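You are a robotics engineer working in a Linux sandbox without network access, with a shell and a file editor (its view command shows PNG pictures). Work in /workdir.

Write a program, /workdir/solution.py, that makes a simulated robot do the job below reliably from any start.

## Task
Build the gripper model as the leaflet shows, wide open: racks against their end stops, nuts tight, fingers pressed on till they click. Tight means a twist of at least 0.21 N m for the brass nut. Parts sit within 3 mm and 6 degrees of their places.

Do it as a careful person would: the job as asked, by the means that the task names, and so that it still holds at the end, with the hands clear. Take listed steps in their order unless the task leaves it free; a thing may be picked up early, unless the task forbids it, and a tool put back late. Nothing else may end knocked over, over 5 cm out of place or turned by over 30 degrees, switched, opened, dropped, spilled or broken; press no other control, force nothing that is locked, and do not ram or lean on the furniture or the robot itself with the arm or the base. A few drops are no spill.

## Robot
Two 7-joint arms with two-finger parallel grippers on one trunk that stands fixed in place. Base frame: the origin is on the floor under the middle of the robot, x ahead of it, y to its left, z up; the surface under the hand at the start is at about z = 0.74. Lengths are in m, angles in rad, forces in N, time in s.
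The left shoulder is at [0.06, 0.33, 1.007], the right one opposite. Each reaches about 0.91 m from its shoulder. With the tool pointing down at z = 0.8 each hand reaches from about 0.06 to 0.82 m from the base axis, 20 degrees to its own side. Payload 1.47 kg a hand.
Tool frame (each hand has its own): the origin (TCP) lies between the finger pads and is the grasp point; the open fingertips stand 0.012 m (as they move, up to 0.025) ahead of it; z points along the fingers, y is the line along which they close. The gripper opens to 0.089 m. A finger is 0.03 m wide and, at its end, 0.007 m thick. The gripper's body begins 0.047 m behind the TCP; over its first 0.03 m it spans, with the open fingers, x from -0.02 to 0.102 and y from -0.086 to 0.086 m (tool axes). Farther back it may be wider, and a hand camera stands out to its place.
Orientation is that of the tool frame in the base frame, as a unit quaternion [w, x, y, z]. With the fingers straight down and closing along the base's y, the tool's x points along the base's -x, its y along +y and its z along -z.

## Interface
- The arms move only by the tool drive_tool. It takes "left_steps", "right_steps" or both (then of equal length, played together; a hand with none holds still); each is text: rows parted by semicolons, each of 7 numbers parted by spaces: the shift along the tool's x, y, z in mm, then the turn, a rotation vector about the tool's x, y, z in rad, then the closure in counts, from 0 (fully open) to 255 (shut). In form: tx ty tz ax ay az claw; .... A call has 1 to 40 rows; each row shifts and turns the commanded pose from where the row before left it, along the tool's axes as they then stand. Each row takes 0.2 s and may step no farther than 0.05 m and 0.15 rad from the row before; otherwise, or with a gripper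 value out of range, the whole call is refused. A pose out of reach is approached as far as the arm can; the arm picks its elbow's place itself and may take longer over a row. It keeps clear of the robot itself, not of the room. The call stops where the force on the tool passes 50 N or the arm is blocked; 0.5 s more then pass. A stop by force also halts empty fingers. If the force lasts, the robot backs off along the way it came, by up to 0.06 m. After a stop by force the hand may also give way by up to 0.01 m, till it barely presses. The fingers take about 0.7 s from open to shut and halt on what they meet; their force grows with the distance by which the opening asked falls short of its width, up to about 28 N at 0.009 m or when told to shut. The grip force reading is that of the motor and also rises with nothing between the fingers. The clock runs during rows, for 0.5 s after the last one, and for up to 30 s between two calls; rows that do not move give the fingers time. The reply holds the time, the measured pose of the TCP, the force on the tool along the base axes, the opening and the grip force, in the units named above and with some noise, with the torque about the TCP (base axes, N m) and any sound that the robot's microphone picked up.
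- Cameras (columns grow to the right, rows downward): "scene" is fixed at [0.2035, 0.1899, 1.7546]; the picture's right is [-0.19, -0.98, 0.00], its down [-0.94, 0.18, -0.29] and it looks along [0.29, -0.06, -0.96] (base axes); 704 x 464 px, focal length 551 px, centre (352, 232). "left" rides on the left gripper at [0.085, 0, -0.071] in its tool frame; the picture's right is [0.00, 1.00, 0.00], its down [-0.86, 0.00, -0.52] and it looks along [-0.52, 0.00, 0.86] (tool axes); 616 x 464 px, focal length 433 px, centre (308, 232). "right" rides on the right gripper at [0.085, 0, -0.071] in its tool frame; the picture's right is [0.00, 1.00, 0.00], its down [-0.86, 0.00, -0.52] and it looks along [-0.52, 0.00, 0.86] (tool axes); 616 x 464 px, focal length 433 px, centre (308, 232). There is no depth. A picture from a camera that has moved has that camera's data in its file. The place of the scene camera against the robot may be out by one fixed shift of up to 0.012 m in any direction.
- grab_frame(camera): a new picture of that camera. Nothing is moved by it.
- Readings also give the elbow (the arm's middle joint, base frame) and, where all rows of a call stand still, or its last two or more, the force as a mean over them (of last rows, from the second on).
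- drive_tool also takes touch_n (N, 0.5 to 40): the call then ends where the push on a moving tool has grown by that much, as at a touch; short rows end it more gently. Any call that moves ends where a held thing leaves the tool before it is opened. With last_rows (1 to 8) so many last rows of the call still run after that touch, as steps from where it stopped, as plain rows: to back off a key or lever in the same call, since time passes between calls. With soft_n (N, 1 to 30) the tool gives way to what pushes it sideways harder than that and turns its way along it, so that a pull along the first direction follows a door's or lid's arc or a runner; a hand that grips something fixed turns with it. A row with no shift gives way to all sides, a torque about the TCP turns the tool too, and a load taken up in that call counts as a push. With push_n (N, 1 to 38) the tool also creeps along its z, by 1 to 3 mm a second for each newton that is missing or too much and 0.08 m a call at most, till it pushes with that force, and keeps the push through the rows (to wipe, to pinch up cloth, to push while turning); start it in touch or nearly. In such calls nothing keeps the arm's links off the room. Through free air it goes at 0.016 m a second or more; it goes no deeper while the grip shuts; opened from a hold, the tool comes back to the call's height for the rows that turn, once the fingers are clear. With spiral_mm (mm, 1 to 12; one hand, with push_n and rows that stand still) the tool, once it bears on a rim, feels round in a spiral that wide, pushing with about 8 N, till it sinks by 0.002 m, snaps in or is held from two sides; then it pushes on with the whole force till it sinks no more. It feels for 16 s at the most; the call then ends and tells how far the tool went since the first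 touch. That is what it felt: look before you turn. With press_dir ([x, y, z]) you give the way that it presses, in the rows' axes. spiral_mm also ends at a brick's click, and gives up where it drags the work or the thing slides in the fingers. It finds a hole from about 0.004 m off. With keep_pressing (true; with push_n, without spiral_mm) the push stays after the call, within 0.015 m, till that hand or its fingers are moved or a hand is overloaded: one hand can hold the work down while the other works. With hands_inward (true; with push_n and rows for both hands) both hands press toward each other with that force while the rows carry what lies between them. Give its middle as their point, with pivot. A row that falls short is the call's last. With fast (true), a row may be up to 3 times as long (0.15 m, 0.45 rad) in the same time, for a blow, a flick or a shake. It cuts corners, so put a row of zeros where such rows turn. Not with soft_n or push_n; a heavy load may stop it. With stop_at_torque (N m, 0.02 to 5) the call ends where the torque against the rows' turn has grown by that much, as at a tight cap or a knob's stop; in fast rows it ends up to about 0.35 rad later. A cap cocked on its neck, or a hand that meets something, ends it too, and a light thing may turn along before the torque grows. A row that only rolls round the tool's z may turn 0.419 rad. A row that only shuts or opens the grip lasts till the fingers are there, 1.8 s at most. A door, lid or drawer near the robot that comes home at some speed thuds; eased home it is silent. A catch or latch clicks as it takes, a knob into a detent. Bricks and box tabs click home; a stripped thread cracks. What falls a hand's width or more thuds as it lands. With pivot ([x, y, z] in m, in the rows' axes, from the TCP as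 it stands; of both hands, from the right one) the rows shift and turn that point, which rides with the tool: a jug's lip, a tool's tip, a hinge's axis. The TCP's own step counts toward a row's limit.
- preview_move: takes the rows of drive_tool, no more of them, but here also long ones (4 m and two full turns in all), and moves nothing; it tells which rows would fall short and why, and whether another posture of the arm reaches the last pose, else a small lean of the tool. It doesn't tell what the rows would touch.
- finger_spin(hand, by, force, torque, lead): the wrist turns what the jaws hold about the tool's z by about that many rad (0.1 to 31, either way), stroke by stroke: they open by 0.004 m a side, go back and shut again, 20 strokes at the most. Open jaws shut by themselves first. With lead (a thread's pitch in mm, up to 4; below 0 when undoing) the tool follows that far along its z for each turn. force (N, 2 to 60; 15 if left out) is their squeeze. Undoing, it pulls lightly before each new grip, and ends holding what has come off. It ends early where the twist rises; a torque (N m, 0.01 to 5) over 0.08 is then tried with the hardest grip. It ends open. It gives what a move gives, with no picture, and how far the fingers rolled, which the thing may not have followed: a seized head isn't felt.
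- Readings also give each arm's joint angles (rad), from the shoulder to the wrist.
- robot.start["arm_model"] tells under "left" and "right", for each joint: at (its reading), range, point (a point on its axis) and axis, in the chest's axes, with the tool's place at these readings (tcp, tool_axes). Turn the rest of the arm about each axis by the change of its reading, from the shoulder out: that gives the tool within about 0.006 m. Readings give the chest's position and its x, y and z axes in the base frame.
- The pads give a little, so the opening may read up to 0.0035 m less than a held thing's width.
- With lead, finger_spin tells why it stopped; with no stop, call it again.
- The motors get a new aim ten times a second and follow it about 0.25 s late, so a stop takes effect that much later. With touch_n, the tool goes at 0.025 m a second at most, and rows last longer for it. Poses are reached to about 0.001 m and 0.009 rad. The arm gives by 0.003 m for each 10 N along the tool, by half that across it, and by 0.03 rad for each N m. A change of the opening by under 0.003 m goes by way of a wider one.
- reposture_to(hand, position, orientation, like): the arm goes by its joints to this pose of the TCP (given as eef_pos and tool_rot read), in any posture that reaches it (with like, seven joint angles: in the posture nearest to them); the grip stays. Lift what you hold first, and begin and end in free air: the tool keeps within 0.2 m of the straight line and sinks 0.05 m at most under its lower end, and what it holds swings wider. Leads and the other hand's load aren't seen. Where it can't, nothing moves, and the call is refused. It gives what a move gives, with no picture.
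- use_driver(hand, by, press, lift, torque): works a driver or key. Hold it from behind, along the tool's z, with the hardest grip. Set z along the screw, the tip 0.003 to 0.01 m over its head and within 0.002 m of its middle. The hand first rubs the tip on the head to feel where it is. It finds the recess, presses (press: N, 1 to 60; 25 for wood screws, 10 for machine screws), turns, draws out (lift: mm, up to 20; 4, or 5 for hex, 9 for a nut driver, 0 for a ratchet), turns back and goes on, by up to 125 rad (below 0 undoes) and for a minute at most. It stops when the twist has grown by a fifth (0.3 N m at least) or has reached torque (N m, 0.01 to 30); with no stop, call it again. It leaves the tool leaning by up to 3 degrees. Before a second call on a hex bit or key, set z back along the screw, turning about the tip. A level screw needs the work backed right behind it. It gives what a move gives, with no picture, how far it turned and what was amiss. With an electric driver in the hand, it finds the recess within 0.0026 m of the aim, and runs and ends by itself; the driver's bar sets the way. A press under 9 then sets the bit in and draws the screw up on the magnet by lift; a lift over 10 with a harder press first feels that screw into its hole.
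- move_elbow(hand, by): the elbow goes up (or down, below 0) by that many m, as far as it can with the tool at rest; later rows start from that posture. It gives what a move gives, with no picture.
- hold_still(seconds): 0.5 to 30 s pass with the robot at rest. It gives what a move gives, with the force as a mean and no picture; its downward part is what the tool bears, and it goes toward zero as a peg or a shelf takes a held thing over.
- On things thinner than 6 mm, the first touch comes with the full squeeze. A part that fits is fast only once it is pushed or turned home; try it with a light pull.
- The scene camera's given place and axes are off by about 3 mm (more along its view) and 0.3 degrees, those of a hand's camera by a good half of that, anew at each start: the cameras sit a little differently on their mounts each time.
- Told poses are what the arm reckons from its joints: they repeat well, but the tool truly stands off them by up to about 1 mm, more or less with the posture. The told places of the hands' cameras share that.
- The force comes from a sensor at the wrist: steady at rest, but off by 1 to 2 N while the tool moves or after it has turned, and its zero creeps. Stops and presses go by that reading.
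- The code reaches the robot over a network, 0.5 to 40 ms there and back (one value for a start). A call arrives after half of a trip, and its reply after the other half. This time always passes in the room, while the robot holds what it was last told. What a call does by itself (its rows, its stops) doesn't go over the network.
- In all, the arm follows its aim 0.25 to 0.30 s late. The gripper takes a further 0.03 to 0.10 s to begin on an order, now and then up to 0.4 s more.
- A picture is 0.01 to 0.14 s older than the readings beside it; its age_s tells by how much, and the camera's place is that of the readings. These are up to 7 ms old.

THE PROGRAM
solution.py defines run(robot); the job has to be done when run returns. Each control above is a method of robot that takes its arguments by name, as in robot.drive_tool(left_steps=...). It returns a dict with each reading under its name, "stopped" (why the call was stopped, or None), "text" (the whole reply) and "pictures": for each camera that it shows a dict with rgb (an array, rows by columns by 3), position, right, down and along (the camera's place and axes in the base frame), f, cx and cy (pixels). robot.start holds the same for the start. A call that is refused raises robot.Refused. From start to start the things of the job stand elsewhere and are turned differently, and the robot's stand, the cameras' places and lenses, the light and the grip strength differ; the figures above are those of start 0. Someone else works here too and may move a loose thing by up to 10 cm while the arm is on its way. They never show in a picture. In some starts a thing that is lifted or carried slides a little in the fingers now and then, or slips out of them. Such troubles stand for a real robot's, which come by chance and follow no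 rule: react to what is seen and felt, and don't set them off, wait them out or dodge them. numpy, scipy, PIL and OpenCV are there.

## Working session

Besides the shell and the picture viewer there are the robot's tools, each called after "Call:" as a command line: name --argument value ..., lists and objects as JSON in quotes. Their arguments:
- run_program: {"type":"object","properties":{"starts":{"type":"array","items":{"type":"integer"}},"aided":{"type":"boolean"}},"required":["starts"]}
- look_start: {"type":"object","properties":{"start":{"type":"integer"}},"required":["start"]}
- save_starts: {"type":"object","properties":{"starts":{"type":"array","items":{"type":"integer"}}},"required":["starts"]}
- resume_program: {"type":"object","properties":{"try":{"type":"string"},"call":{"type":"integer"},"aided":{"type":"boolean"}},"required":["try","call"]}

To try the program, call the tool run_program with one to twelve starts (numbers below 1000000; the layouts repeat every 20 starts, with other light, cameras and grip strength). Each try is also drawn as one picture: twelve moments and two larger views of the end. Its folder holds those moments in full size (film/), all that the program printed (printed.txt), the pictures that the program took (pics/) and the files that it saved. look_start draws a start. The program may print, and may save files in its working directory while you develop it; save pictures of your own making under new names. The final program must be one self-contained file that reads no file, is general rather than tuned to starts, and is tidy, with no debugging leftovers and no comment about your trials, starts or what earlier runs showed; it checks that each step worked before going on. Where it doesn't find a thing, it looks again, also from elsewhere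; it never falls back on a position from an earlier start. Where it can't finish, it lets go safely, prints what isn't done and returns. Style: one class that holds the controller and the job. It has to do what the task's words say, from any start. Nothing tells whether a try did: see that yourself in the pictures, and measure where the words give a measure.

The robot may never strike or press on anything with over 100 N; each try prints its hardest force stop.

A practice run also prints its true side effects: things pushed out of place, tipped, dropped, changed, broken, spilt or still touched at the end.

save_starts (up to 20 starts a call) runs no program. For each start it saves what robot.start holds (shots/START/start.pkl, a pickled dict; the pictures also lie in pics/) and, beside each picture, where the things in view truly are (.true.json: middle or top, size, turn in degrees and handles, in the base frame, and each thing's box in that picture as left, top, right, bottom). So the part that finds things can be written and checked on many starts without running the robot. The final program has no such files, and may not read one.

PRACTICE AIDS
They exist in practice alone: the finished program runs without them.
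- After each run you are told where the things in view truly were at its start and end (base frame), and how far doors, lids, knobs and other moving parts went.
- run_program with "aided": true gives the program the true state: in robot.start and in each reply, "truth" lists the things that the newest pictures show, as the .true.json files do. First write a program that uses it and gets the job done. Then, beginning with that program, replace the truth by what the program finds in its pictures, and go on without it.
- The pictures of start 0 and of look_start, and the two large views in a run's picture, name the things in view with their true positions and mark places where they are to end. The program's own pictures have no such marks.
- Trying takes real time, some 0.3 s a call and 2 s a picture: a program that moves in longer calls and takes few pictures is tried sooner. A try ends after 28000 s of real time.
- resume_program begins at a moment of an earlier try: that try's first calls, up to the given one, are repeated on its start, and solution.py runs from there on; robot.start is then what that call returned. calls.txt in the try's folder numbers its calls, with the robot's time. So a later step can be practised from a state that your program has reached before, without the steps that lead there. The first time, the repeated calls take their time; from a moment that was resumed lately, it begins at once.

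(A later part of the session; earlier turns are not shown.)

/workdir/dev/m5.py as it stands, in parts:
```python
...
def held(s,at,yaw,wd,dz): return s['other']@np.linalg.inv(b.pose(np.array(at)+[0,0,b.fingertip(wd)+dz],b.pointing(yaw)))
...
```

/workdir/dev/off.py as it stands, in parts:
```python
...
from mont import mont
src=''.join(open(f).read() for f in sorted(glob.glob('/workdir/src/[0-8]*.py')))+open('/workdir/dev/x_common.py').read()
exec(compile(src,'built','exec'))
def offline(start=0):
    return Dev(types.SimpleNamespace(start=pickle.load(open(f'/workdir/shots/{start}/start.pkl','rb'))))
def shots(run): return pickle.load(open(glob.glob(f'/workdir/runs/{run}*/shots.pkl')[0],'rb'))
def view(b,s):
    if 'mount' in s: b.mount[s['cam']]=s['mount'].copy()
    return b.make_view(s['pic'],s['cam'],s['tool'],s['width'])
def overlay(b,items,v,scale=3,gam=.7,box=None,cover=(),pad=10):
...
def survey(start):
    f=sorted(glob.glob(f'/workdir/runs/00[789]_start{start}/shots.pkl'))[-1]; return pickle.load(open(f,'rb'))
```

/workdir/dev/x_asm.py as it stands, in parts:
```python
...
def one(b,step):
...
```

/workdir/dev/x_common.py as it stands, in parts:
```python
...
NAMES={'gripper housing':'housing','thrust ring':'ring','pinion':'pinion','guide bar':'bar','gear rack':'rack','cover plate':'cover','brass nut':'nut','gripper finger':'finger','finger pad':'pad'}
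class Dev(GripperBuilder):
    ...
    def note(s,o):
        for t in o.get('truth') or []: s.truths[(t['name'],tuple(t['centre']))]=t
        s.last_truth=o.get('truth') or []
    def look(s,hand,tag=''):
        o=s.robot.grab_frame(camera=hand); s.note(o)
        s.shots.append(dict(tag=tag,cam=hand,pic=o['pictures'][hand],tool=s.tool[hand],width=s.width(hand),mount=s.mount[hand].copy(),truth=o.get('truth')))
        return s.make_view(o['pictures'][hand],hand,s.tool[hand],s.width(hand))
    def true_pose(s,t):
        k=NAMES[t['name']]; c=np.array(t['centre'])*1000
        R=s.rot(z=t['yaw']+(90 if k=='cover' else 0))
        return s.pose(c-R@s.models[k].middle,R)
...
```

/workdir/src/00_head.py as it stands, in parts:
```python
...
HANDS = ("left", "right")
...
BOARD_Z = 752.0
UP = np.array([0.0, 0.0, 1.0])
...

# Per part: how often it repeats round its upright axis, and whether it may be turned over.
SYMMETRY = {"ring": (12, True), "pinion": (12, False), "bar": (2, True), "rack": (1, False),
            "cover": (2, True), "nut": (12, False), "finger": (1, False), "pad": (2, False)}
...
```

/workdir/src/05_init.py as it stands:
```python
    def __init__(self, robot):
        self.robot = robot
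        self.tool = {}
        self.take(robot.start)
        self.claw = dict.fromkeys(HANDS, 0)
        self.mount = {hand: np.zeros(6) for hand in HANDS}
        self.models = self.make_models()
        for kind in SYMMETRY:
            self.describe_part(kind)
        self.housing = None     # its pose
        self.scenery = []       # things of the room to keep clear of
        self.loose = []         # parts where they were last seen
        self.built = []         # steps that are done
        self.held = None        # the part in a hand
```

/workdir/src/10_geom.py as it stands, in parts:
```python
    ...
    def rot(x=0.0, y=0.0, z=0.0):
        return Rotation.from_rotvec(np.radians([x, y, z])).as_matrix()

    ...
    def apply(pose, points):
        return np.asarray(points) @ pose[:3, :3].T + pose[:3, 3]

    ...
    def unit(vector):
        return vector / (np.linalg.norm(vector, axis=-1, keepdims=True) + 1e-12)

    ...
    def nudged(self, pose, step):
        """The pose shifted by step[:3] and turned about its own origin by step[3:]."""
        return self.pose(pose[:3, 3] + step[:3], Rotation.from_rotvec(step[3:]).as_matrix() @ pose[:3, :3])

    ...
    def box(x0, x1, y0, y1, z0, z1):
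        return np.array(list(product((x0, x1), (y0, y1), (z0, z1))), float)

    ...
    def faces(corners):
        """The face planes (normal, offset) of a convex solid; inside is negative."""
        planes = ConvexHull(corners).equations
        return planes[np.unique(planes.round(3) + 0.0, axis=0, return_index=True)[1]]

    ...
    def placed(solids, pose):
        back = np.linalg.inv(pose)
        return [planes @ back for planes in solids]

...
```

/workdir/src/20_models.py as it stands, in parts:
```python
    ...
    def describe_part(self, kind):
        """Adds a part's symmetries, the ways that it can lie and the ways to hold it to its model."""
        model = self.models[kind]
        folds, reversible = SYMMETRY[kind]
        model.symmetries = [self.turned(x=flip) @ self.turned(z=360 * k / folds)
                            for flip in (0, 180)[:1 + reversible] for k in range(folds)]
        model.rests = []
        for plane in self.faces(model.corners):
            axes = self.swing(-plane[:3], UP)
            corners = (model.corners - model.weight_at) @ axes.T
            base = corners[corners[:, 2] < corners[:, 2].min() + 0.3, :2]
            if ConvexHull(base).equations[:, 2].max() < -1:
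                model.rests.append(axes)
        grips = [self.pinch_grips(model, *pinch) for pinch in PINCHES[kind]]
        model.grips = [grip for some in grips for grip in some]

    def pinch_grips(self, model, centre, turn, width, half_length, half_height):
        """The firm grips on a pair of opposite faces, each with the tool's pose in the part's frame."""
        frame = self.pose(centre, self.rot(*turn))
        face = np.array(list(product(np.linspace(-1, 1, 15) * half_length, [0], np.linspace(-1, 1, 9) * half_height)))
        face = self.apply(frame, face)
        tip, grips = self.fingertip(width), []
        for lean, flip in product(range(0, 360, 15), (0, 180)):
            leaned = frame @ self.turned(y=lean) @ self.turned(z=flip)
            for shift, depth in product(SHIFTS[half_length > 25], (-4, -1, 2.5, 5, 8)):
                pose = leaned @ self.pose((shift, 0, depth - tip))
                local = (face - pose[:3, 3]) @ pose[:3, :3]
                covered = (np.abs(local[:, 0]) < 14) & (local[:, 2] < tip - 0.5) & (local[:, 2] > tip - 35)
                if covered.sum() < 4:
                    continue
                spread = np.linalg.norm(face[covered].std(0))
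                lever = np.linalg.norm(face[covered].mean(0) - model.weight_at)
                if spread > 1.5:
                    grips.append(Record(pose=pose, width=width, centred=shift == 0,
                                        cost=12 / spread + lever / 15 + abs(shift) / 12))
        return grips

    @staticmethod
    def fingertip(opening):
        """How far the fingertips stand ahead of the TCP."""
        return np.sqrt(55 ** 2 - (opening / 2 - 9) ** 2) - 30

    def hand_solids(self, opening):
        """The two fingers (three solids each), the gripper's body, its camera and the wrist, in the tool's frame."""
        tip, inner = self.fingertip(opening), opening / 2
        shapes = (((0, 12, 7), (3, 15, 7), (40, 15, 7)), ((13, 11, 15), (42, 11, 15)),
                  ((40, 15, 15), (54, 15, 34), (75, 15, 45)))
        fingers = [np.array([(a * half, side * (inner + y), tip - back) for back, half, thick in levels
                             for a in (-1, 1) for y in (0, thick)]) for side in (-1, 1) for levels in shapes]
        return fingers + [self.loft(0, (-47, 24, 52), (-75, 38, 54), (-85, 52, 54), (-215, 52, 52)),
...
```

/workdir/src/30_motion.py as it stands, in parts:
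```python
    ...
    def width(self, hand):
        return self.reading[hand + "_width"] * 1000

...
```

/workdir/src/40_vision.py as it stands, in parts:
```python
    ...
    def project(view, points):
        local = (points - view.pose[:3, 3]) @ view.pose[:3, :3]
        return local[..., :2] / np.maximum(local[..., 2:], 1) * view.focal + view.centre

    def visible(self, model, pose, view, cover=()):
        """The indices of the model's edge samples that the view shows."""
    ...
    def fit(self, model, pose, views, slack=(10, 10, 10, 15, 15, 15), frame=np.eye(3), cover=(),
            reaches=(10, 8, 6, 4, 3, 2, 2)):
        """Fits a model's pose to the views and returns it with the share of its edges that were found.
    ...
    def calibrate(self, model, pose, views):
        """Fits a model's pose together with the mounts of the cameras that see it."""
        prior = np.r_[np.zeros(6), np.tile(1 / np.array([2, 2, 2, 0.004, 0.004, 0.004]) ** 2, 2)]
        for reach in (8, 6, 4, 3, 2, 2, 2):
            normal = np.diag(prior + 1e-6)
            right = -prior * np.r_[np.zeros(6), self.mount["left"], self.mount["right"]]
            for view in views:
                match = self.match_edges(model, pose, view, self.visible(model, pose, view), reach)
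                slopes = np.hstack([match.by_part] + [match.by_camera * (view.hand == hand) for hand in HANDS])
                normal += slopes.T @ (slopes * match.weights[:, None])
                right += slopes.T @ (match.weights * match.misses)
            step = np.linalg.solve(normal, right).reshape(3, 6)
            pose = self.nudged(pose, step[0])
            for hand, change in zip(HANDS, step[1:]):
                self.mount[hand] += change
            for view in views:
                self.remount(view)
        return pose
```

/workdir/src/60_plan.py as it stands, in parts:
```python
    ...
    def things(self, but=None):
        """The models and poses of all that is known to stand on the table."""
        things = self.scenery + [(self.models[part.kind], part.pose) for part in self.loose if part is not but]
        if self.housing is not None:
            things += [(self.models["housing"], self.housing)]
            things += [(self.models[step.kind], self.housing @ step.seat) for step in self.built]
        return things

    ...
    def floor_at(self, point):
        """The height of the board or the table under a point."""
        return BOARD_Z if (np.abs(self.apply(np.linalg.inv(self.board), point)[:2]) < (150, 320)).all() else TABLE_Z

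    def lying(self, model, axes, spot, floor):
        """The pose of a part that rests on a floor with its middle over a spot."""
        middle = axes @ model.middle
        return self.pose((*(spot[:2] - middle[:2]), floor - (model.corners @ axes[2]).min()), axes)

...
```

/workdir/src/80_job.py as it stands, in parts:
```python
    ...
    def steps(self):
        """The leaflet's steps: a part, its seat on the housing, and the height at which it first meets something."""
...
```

View /workdir/v/a.png

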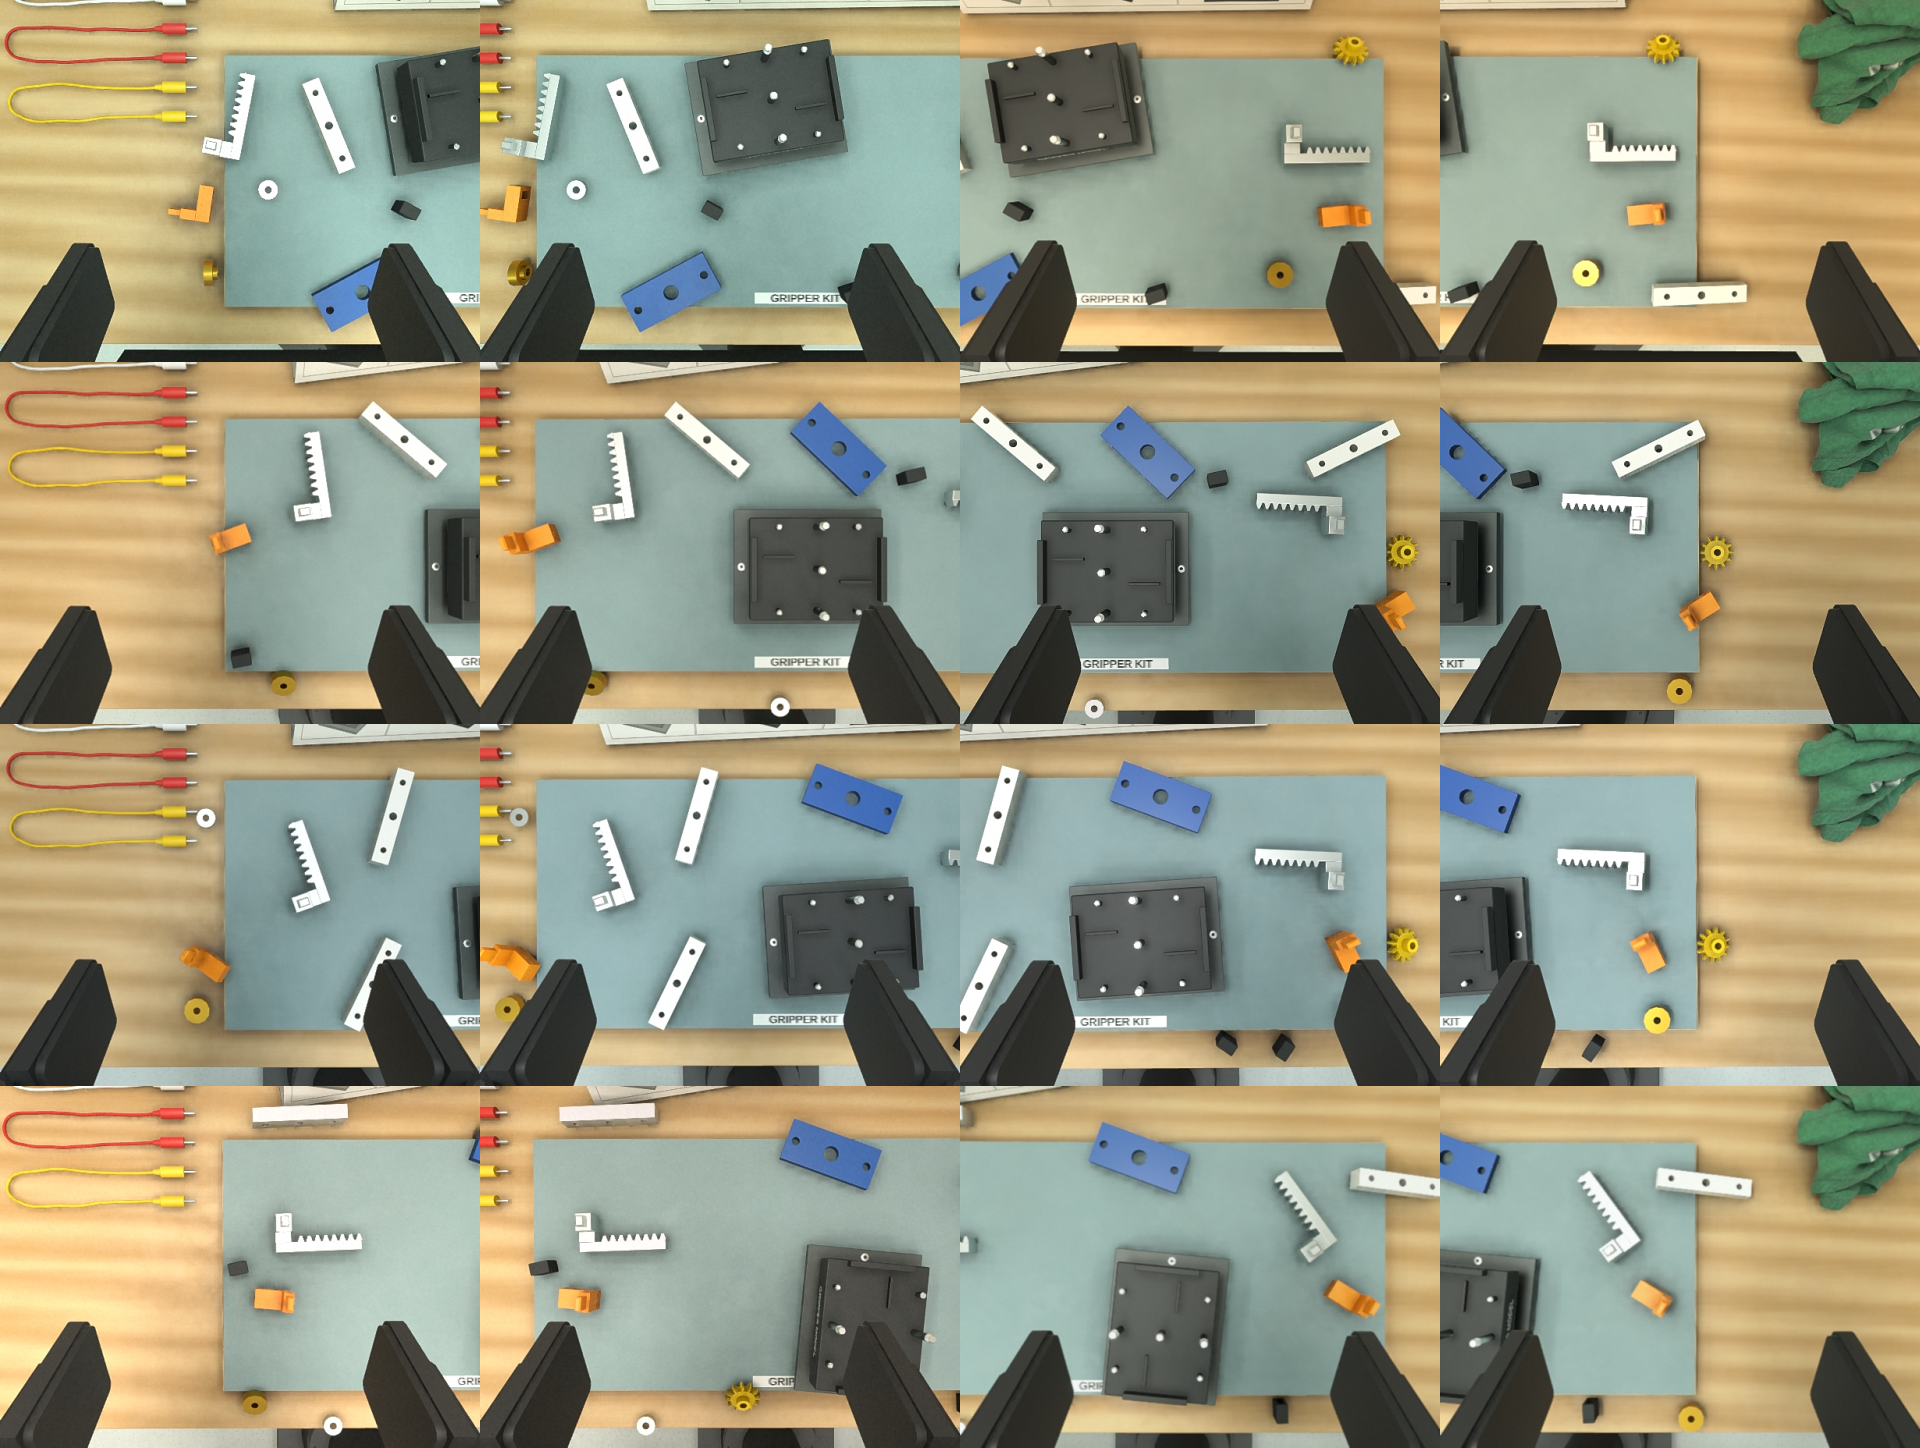

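```bash
cd /workdir; cat > src/50_find.py <<'EOF'
    # --------------------------------------------------------------- recognition

    @staticmethod
    def rise(values, low, high):
        return np.clip((values - low) / (high - low), 0, 1)

    @staticmethod
    def tones(rgb):
        """Lightness, warmth and greenness of each pixel, as logarithms."""
        red, green, blue = cv2.split(np.log(cv2.GaussianBlur(rgb.astype(np.float32), (0, 0), 0.9) + 6))
        return cv2.merge([(red + green + blue) / 3, red - blue, green - (red + blue) / 2])

    def sample(self, view, image, points):
        """An image's values at those of the points that lie inside it."""
        pixels = np.round(self.project(view, points)).astype(int)
        pixels = pixels[((pixels >= 0) & (pixels < image.shape[1::-1])).all(1)]
        return image[pixels[:, 1], pixels[:, 0]]

    def colour(self, view):
        """Adds maps of the kit's colours to a view, judged against the board as this camera sees it."""
        tones = self.tones(view.rgb)
        if view.camera not in self.board_tone:
            grid = list(product(range(-140, 141, 10), range(-310, 311, 10), [0]))
            seen = self.sample(view, tones, self.apply(self.board, grid))
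            self.board_tone[view.camera] = np.median(seen[np.abs(seen[:, 0] - np.percentile(seen[:, 0], 65)) < 0.25], 0)
        light, warm, green = cv2.split(tones - self.board_tone[view.camera])
        ground = (np.abs(light) < 0.4) & (np.abs(green) < 0.04) & (np.abs(np.abs(warm - 0.3) - 0.3) < 0.1)
        light = light - (np.median(light[ground]) if ground.any() else 0)
        rise = self.rise
        neutral = rise(warm, 0.47, 0.37) * rise(warm, -0.15, -0.05)
        strong = rise(warm, 0.76, 0.95)
        yellow = rise(green / np.maximum(warm, 0.5), 0.15, 0.22)
        view.maps = {
            "pale": neutral * np.maximum(rise(light, 0.13, 0.25), rise(green, -0.025, -0.05) * rise(light, -0.4, -0.2)),
            "dark": rise(light, -0.32, -0.5) * neutral * rise(green, 0.12, 0.06),
            "blue": rise(warm, -0.18, -0.33),
            "orange": strong * (1 - 0.8 * yellow),
            "brass": strong * (0.2 + 0.8 * yellow)}
        view.foreign = np.maximum(np.max(list(view.maps.values()), 0), np.maximum(strong, rise(green, 0.08, 0.14)))
        view.known = np.zeros(light.shape, np.uint8)
        self.draw(view.known, view, view.hand_solids, np.eye(4), 4)
        return view

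    def draw(self, mask, view, solids, pose, margin=0, corner=0):
        """Fills the silhouette of placed solids into a mask whose first pixel is the picture's corner."""
        pixels = np.round((self.project(view, self.apply(pose, np.vstack(solids))) - corner) * 8)
        pixels = np.clip(pixels, -1e5, 1e5).astype(np.int32)
        for points in np.split(pixels, np.cumsum([len(solid) for solid in solids])[:-1]):
            outline = cv2.convexHull(points)
            cv2.fillConvexPoly(mask, outline, 1, shift=3)
            if margin:
                cv2.polylines(mask, [outline], True, 1, 2 * margin, shift=3)
        return mask

    def ray(self, view, pixels):
        local = np.concatenate([(pixels - view.centre) / view.focal, np.ones_like(pixels[..., :1])], -1)
        return self.unit(local @ view.pose[:3, :3].T)

    def on_level(self, view, pixels, z):
        """Where the rays through pixels meet a level plane."""
        rays, eye = self.ray(view, np.asarray(pixels, float)), view.pose[:3, 3]
        return eye + rays * (z - eye[2]) / np.minimum(rays[..., 2:], -0.05)

    def search_map(self, view, colour):
        """A colour's map, undecided outside the picture and where something known is in the way."""
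        values = np.where(view.known > 0, 0.3, view.maps[colour]).astype(np.float32)
        return cv2.copyMakeBorder(values, *[BORDER] * 4, cv2.BORDER_CONSTANT, value=0.3)

    def match_outline(self, model, pose, view, values, reach):
        """Slides a silhouette over a colour's map; returns its best contrast and the pixel of its middle there."""
        pixels = self.project(view, self.apply(pose, np.vstack([model.middle, model.corners])))
        low, high = pixels.min(0).astype(int) - 6, pixels.max(0).astype(int) + 7
        start, end = low - reach + BORDER, high + reach + BORDER
        if start.min() < 0 or (end > values.shape[::-1]).any():
            return 0.0, pixels[0]
        inside = self.draw(np.zeros((high - low)[::-1], np.uint8), view, model.solids, pose, corner=low)
        rim = cv2.dilate(inside, np.ones((9, 9), np.uint8)) - inside
        kernel = (inside / inside.sum() - rim / rim.sum()).astype(np.float32)
        response = cv2.matchTemplate(values[start[1]:end[1], start[0]:end[0]], kernel, cv2.TM_CCORR)
        _, best, _, at = cv2.minMaxLoc(response)
        return best, pixels[0] + at - reach

    def propose(self, kind, spot, radius, views, attitudes, count):
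        """The poses near a spot on some floor whose silhouettes suit the part's colour best."""
        model, found = self.models[kind], []
        maps = [self.search_map(view, COLOUR[kind]) for view in views]
        for axes in attitudes:
            pose = self.lying(model, axes, spot, spot[2])
            middle = self.apply(pose, model.middle)
            normal, right, contrast = 0.01 * np.eye(3), np.zeros(3), 0
            for view, values in zip(views, maps):
                eye = view.pose[:3, 3] - middle
                best, pixel = self.match_outline(model, pose, view, values, int(radius * view.focal / np.linalg.norm(eye)))
                ray = self.ray(view, pixel)
                across = np.eye(3) - np.outer(ray, ray)
                normal, right, contrast = normal + best ** 2 * across, right + best ** 2 * across @ eye, contrast + best
            normal += np.diag([-0.0099, -0.0099, 0])
            found.append((contrast, self.pose(np.linalg.solve(normal, right)) @ pose))
        return [pose for _, pose in sorted(found, key=lambda one: -one[0])[:count]]

    def judge(self, kind, pose, views, slack, cover, reaches=(12, 9, 6, 4, 3, 2, 2)):
        """Fits a part from a guess; the score counts its edges and its colour alike."""
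        model = self.models[kind]
        pose, edges = self.fit(model, pose, views, slack, cover=cover, reaches=reaches)
        contrasts = [self.match_outline(model, pose, view, self.search_map(view, COLOUR[kind]), 1)[0] for view in views]
        return Record(kind=kind, pose=pose, score=(edges + np.mean(sorted(contrasts)[-2:])) / 2, views=views)

    def blobs(self, view, colour):
        """Yields the spot, the radius and the area of each unexplained patch of a colour on or by the board."""
        mask = ((view.maps[colour] > 0.5) & (view.known == 0)).astype(np.uint8)
        mask &= self.draw(np.zeros_like(mask), view, [self.box(-220, 260, -450, 450, -12, 30)], self.board)
        mask = cv2.morphologyEx(mask, cv2.MORPH_OPEN, np.ones((3, 3), np.uint8))
        count, labels, stats, _ = cv2.connectedComponentsWithStats(mask)
        for label in range(1, count):
            x, y, wide, high, pixels = stats[label]
            spot = self.floor_under(view, np.array([x + wide / 2, y + high / 2]))
            scale = (view.pose[2, 3] - spot[2]) / view.focal
            if pixels * scale ** 2 > 70:
                yield spot, max(wide, high) * scale / 2, pixels * scale ** 2

    def floor_under(self, view, pixel):
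        """The point on the table, the board or the housing over which a small thing seen at a pixel lies."""
        if self.housing is not None:
            level = self.housing[2, 3] + (16 if len(self.built) > 3 else 0)
            spot = self.on_level(view, pixel, level + 8) - 8 * UP
            if (np.abs(self.apply(np.linalg.inv(self.housing), spot)[:2]) < (72, 56)).all():
                return spot
        floor = self.floor_at(self.on_level(view, pixel, BOARD_Z + 4))
        return self.on_level(view, pixel, floor + 8) - 8 * UP

    def cover(self, but=None):
        """The solids of the kit that may hide something."""
        return [planes for model, pose in self.things(but)[len(self.scenery):] for planes in self.placed(model.planes, pose)]

    def explain(self, views, things):
        for view in views:
            for model, pose in things:
                self.draw(view.known, view, model.solids, pose, 2)

    def spot_parts(self, views, wanted):
        """Looks through wide views for the wanted kinds of part and adds them to the loose ones."""
        wanted = list(wanted)
        self.explain(views, self.things()[len(self.scenery):])
        cover = self.cover()
        for least in (0.5, 0.33):
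            candidates = []
            for view, colour in product(views, dict.fromkeys(COLOUR[kind] for kind in wanted)):
                for spot, radius, area in self.blobs(view, colour):
                    for kind in dict.fromkeys(wanted):
                        model = self.models[kind]
                        size = np.sort(model.high - model.low)
                        if COLOUR[kind] != colour or area < 0.22 * size[1] * size[2] or any(
                                other.kind == kind and other.score > 0.7 and self.apart(other, spot) < 10 for other in candidates):
                            continue
                        reach = min(max(radius - size[1] / 2, 0) + 10, 90)
                        for pose in self.propose(kind, spot, reach, [view], model.attitudes, 2):
                            seeing = [other for other in views if len(self.visible(model, pose, other)) > 12]
                            if seeing:
                                candidates.append(self.judge(kind, pose, seeing, (8, 8, 6, 5, 5, 10), cover, (7, 5, 3, 2, 2)))
            for part in sorted(candidates, key=lambda part: -part.score):
                if part.score > least and part.kind in wanted and not any(self.overlap(part, other) for other in self.loose):
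                    wanted.remove(part.kind)
                    self.loose.append(part)
                    self.explain(views, [(self.models[part.kind], part.pose)])
        return wanted

    def centre(self, part):
        return self.apply(part.pose, self.models[part.kind].middle)

    def apart(self, part, point):
        return np.linalg.norm((self.centre(part) - point)[:2])

    def overlap(self, part, other):
        """Whether a good share of a part, seen from above, lies on another."""
        points, outline = (self.apply(one.pose, self.models[one.kind].points)[:, :2] for one in (part, other))
        return np.mean(np.linalg.norm(points[::4, None] - outline[::2], axis=2).min(1) < 6) > 0.4

EOF
python3 - <<'EOF'
p='/workdir/src/00_head.py'; s=open(p).read()
s=s.replace("# Per part: how often",'''BORDER = 260                            # pixels by which a search may leave the picture

COLOUR = {"housing": "dark", "ring": "pale", "pinion": "brass", "bar": "pale", "rack": "pale",
          "cover": "blue", "nut": "brass", "finger": "orange", "pad": "dark"}

# Per part: how often''')
open(p,'w').write(s)
p='/workdir/src/20_models.py'; s=open(p).read()
s=s.replace('''        grips = [self.pinch''','''        step = 6 if np.ptp(model.corners, axis=0).max() > 60 else 12
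        model.attitudes = self.distinct(model, [self.rot(z=yaw) @ axes for axes in model.rests
                                                for yaw in range(0, 360, step)], 0.7 * step)
        grips = [self.pinch''')
s=s.replace('''    def pinch_grips''','''    @staticmethod
    def distinct(model, attitudes, least):
        """Those attitudes of a part that differ by at least an angle from all before them."""
        symmetries = np.array(model.symmetries)[:, :3, :3]
        kept, copies = [], np.zeros((0, 9))
        for axes in attitudes:
            if (copies @ axes.ravel() < 1 + 2 * np.cos(np.radians(least))).all():
                kept.append(axes)
                copies = np.vstack([copies, (axes @ symmetries).reshape(-1, 9)])
        return kept

    def pinch_grips''')
open(p,'w').write(s)
p='/workdir/src/40_vision.py'; s=open(p).read()
i=s.index("    def look("); j=s.index("    @staticmethod\n    def project")
s=s[:i]+'''    def look(self, camera):
        return self.make_view(self.robot.grab_frame(camera=camera)["pictures"][camera], camera)

    def make_view(self, picture, camera):
        """Prepares a picture for edge fitting."""
        red, green, blue = cv2.split(cv2.GaussianBlur(picture["rgb"].astype(np.float32), (0, 0), 0.8))
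        grey = (red + green + blue) / 3
        channels = cv2.merge([grey, 0.8 * (red - blue), 0.8 * green - 0.4 * (red + blue)])
        gain = 1 / np.sqrt(cv2.GaussianBlur(grey, (0, 0), 4) + 8)[..., None]
        dx, dy = (cv2.Sobel(channels, cv2.CV_32F, *order) * gain for order in ((1, 0), (0, 1)))
        tensor = cv2.merge([(dx * dx).sum(2), (dx * dy).sum(2), (dy * dy).sum(2)])
        axes = Rotation.from_matrix(np.array([picture["right"], picture["down"], picture["along"]]).T).as_matrix()
        view = Record(rgb=picture["rgb"], tensor=tensor, camera=camera, focal=picture["f"],
                      centre=np.array([picture["cx"], picture["cy"]]) - 0.5,
                      told=self.pose(np.array(picture["position"]) * 1000, axes),
                      faint=1 + 2.5 * np.sqrt(np.median(tensor[..., 0] + tensor[..., 2])), hand_solids=[])
        if camera in HANDS:
            view.tool = self.tool[camera]
            view.hand_solids = [self.apply(view.tool, solid) for solid in self.hand_solids(self.width(camera))[:6]]
        view.fingers = [self.faces(solid) for solid in view.hand_solids]
        self.remount(view)
        return view

    def remount(self, view):
        view.pose = view.told @ self.nudged(np.eye(4), self.mount[view.camera])

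'''+s[j:]
s=s.replace("view.hand == hand","view.camera == hand")
open(p,'w').write(s)
p='/workdir/src/50_find.py'; s=open(p).read()
s=s.replace("        self.draw(view.known, view, view.hand_solids, np.eye(4), 4)","        for solid in view.hand_solids:\n            self.draw(view.known, view, [solid], np.eye(4), 4)")
open(p,'w').write(s)
p='/workdir/src/05_init.py'; s=open(p).read()
s=s.replace("{hand: np.zeros(6) for hand in HANDS}","{camera: np.zeros(6) for camera in (*HANDS, \"scene\")}\n        self.board_tone = {}").replace("        self.housing = None ","        self.board = None       # its pose\n        self.housing = None ")
open(p,'w').write(s)
p='/workdir/dev/x_common.py'; s=open(p).read()
i=s.index("    def look("); j=s.index("    def true_pose")
s=s[:i]+'''    def look(s,hand,tag=None):
        import sys
        o=s.robot.grab_frame(camera=hand); s.note(o)
        s.shots.append(dict(tag=tag or sys._getframe(1).f_code.co_name,cam=hand,pic=o['pictures'][hand],tool=s.tool.get(hand),width=s.width(hand) if hand in HANDS else 0,mount=s.mount[hand].copy(),truth=o.get('truth'),time=s.reading['time_s'],
            housing=s.housing,board=s.board,built=list(map(vars,s.built)),loose=[(p.kind,p.pose) for p in s.loose],held=s.held and (s.held.part.kind,s.held.grip),tone=dict(s.board_tone)))
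        return s.make_view(o['pictures'][hand],hand)
'''+s[j:]
open(p,'w').write(s)
p='/workdir/dev/off.py'; s=open(p).read()
s=s.replace("    return b.make_view(s['pic'],s['cam'],s['tool'],s['width'])","    b.tool[s['cam']]=s['tool']; b.reading[s['cam']+'_width']=s['width']/1000\n    return b.make_view(s['pic'],s['cam'])")
s="import os\nos.environ['OMP_NUM_THREADS']=os.environ['OPENBLAS_NUM_THREADS']='1'\n"+s+"cv2.setNumThreads(1)\n"
open(p,'w').write(s)
EOF
cat > dev/d1.py <<'EOF'
from off import *
import time
b=offline(); print({k:len(b.models[k].attitudes) for k in SYMMETRY})
for st in map(int,sys.argv[1:]):
    D=survey(st); B=[t for t in D['things'] if 'board' in t['name']][0]['centre']
    b.board=b.pose((B[0]*1000,B[1]*1000,752)); b.board_tone={}; b.loose=[]
    b.housing=b.true_pose([t for t in D['things'] if 'housing' in t['name']][0])
    t0=time.time(); V=[b.colour(view(b,s)) for s in D['shots'] if s['tag']=='survey']
    left=b.spot_parts(V,[s.kind for s in b.steps()]); msg=[]
    for p in b.loose:
        ts=[t for t in D['things'] if NAMES.get(t['name'])==p.kind]
        d,t=min([(np.linalg.norm(np.array(t['centre'])*1000-b.centre(p)),t) for t in ts],key=lambda x:x[0]) if ts else (99,{'tilt':0})
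        if d>6 or p.score<.6: msg.append(f"{p.kind} {p.score:.2f} err {d:.0f} tilt {t['tilt']} at {b.centre(p).round()}")
    print(st,f'{time.time()-t0:.0f}s','missing',left,msg,flush=True)
EOF
cd dev; (python3 d1.py 20 21 22 23 24 25 26 27 28 29 > /tmp/a.txt 2>&1 & python3 d1.py 30 31 32 33 34 35 36 37 38 39 > /tmp/b.txt 2>&1; wait); cat /tmp/a.txt /tmp/b.txt
```

```text
{'ring': 32, 'pinion': 4, 'bar': 90, 'rack': 300, 'cover': 90, 'nut': 34, 'finger': 180, 'pad': 90}
20 12s missing [] ['nut 0.59 err 14 tilt 0 at [ 346. -173.  747.]', 'nut 0.59 err 15 tilt 0 at [341. 374. 747.]', 'bar 0.50 err 270 tilt 0 at [706. 245. 739.]']
21 13s missing [] ['bar 0.63 err 12 tilt 12 at [ 264. -324.  750.]', 'pad 0.57 err 1 tilt 0 at [271. -50. 763.]', 'nut 0.53 err 3 tilt 90 at [291. 334. 755.]', 'pinion 0.51 err 10 tilt 25 at [ 557. -280.  747.]', 'nut 0.47 err 221 tilt 90 at [510. 377. 758.]']
22 15s missing [] ['ring 0.66 err 6 tilt 0 at [302.  78. 740.]', 'finger 0.58 err 7 tilt 0 at [ 425. -273.  772.]', 'pad 0.50 err 5 tilt 0 at [370. 350. 758.]', 'nut 0.45 err 301 tilt 22 at [610. 429. 759.]']
23 13s missing [] ['bar 0.62 err 354 tilt 0 at [195. 462. 747.]', 'pad 0.58 err 3 tilt 0 at [218. -44. 748.]', 'nut 0.57 err 5 tilt 0 at [301. 390. 751.]', 'ring 0.51 err 6 tilt 0 at [217. 357. 750.]', 'nut 0.49 err 8 tilt 22 at [ 243. -219.  757.]']
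24 14s missing [] ['ring 0.57 err 77 tilt 50 at [317. 101. 763.]', 'nut 0.55 err 8 tilt 21 at [ 291. -284.  743.]', 'finger 0.55 err 7 tilt 0 at [356. 340. 783.]', 'nut 0.47 err 5 tilt 0 at [313. 281. 764.]']
25 14s missing [] ['nut 0.59 err 4 tilt 0 at [300. 149. 763.]', 'pinion 0.58 err 2 tilt 0 at [ 368. -221.  762.]', 'nut 0.53 err 8 tilt 0 at [ 264. -273.  767.]']
26 14s missing [] ['pinion 0.66 err 7 tilt 0 at [ 298. -232.  753.]', 'finger 0.47 err 7 tilt 22 at [366. 383. 767.]']
27 14s missing [] ['nut 0.78 err 16 tilt 0 at [343. 440. 745.]', 'nut 0.59 err 1 tilt 21 at [ 337. -127.  750.]', 'ring 0.54 err 3 tilt 0 at [320. 375. 747.]', 'pinion 0.43 err 12 tilt 34 at [343. 170. 747.]']
28 14s missing [] ['nut 0.65 err 7 tilt 0 at [ 349. -191.  742.]', 'pad 0.62 err 7 tilt 0 at [377. 261. 756.]', 'ring 0.57 err 35 tilt 49 at [366.  99. 763.]', 'nut 0.56 err 7 tilt 0 at [352. 416. 753.]', 'pinion 0.56 err 1 tilt 0 at [376. -91. 760.]']
29 11s missing [] ['pinion 0.60 err 8 tilt 17 at [ 483. -241.  746.]', 'nut 0.52 err 7 tilt 0 at [ 330. -141.  753.]']
{'ring': 32, 'pinion': 4, 'bar': 90, 'rack': 300, 'cover': 90, 'nut': 34, 'finger': 180, 'pad': 90}
30 14s missing [] ['nut 0.56 err 5 tilt 0 at [383. 394. 764.]', 'nut 0.49 err 197 tilt 0 at [562. 478. 755.]']
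31 14s missing [] ['cover 0.71 err 6 tilt 0 at [525.  59. 750.]', 'nut 0.67 err 9 tilt 0 at [ 273. -221.  753.]', 'pad 0.58 err 5 tilt 0 at [363. -13. 760.]']
32 11s missing [] ['pinion 0.56 err 0 tilt 0 at [ 435. -350.  748.]', 'nut 0.53 err 6 tilt 0 at [ 383. -250.  753.]', 'nut 0.45 err 235 tilt 50 at [663. 378. 758.]']
33 14s missing [] ['pad 0.71 err 6 tilt 90 at [ 359. -295.  752.]', 'nut 0.50 err 232 tilt 0 at [612. 427. 754.]']
34 14s missing [] ['bar 0.82 err 6 tilt 0 at [509. 350. 748.]', 'ring 0.79 err 6 tilt 0 at [371. 100. 754.]', 'finger 0.74 err 6 tilt 0 at [471. 264. 776.]', 'pad 0.62 err 6 tilt 0 at [519. 115. 760.]', 'pad 0.50 err 4 tilt 90 at [324. -35. 748.]']
35 18s missing [] ['finger 0.65 err 6 tilt 0 at [ 496. -266.  783.]', 'pinion 0.57 err 6 tilt 18 at [ 501. -341.  748.]', 'nut 0.51 err 2 tilt 0 at [425. 352. 749.]', 'finger 0.41 err 9 tilt 23 at [481. 335. 766.]']
36 13s missing [] ['nut 0.59 err 7 tilt 0 at [300. 282. 757.]', 'pinion 0.50 err 10 tilt 34 at [ 556. -323.  749.]']
37 13s missing [] ['pinion 0.47 err 0 tilt 0 at [387. -73. 760.]']
38 10s missing [] ['nut 0.66 err 6 tilt 0 at [ 368. -265.  747.]', 'ring 0.55 err 3 tilt 0 at [358. 239. 747.]', 'nut 0.50 err 9 tilt 23 at [394. 334. 757.]', 'pinion 0.50 err 8 tilt 28 at [392. 123. 749.]']
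39 11s missing [] ['pinion 0.50 err 1 tilt 0 at [467.   4. 761.]', 'nut 0.49 err 256 tilt 46 at [661. 478. 757.]', 'nut 0.47 err 222 tilt 46 at [628. 473. 754.]']
```

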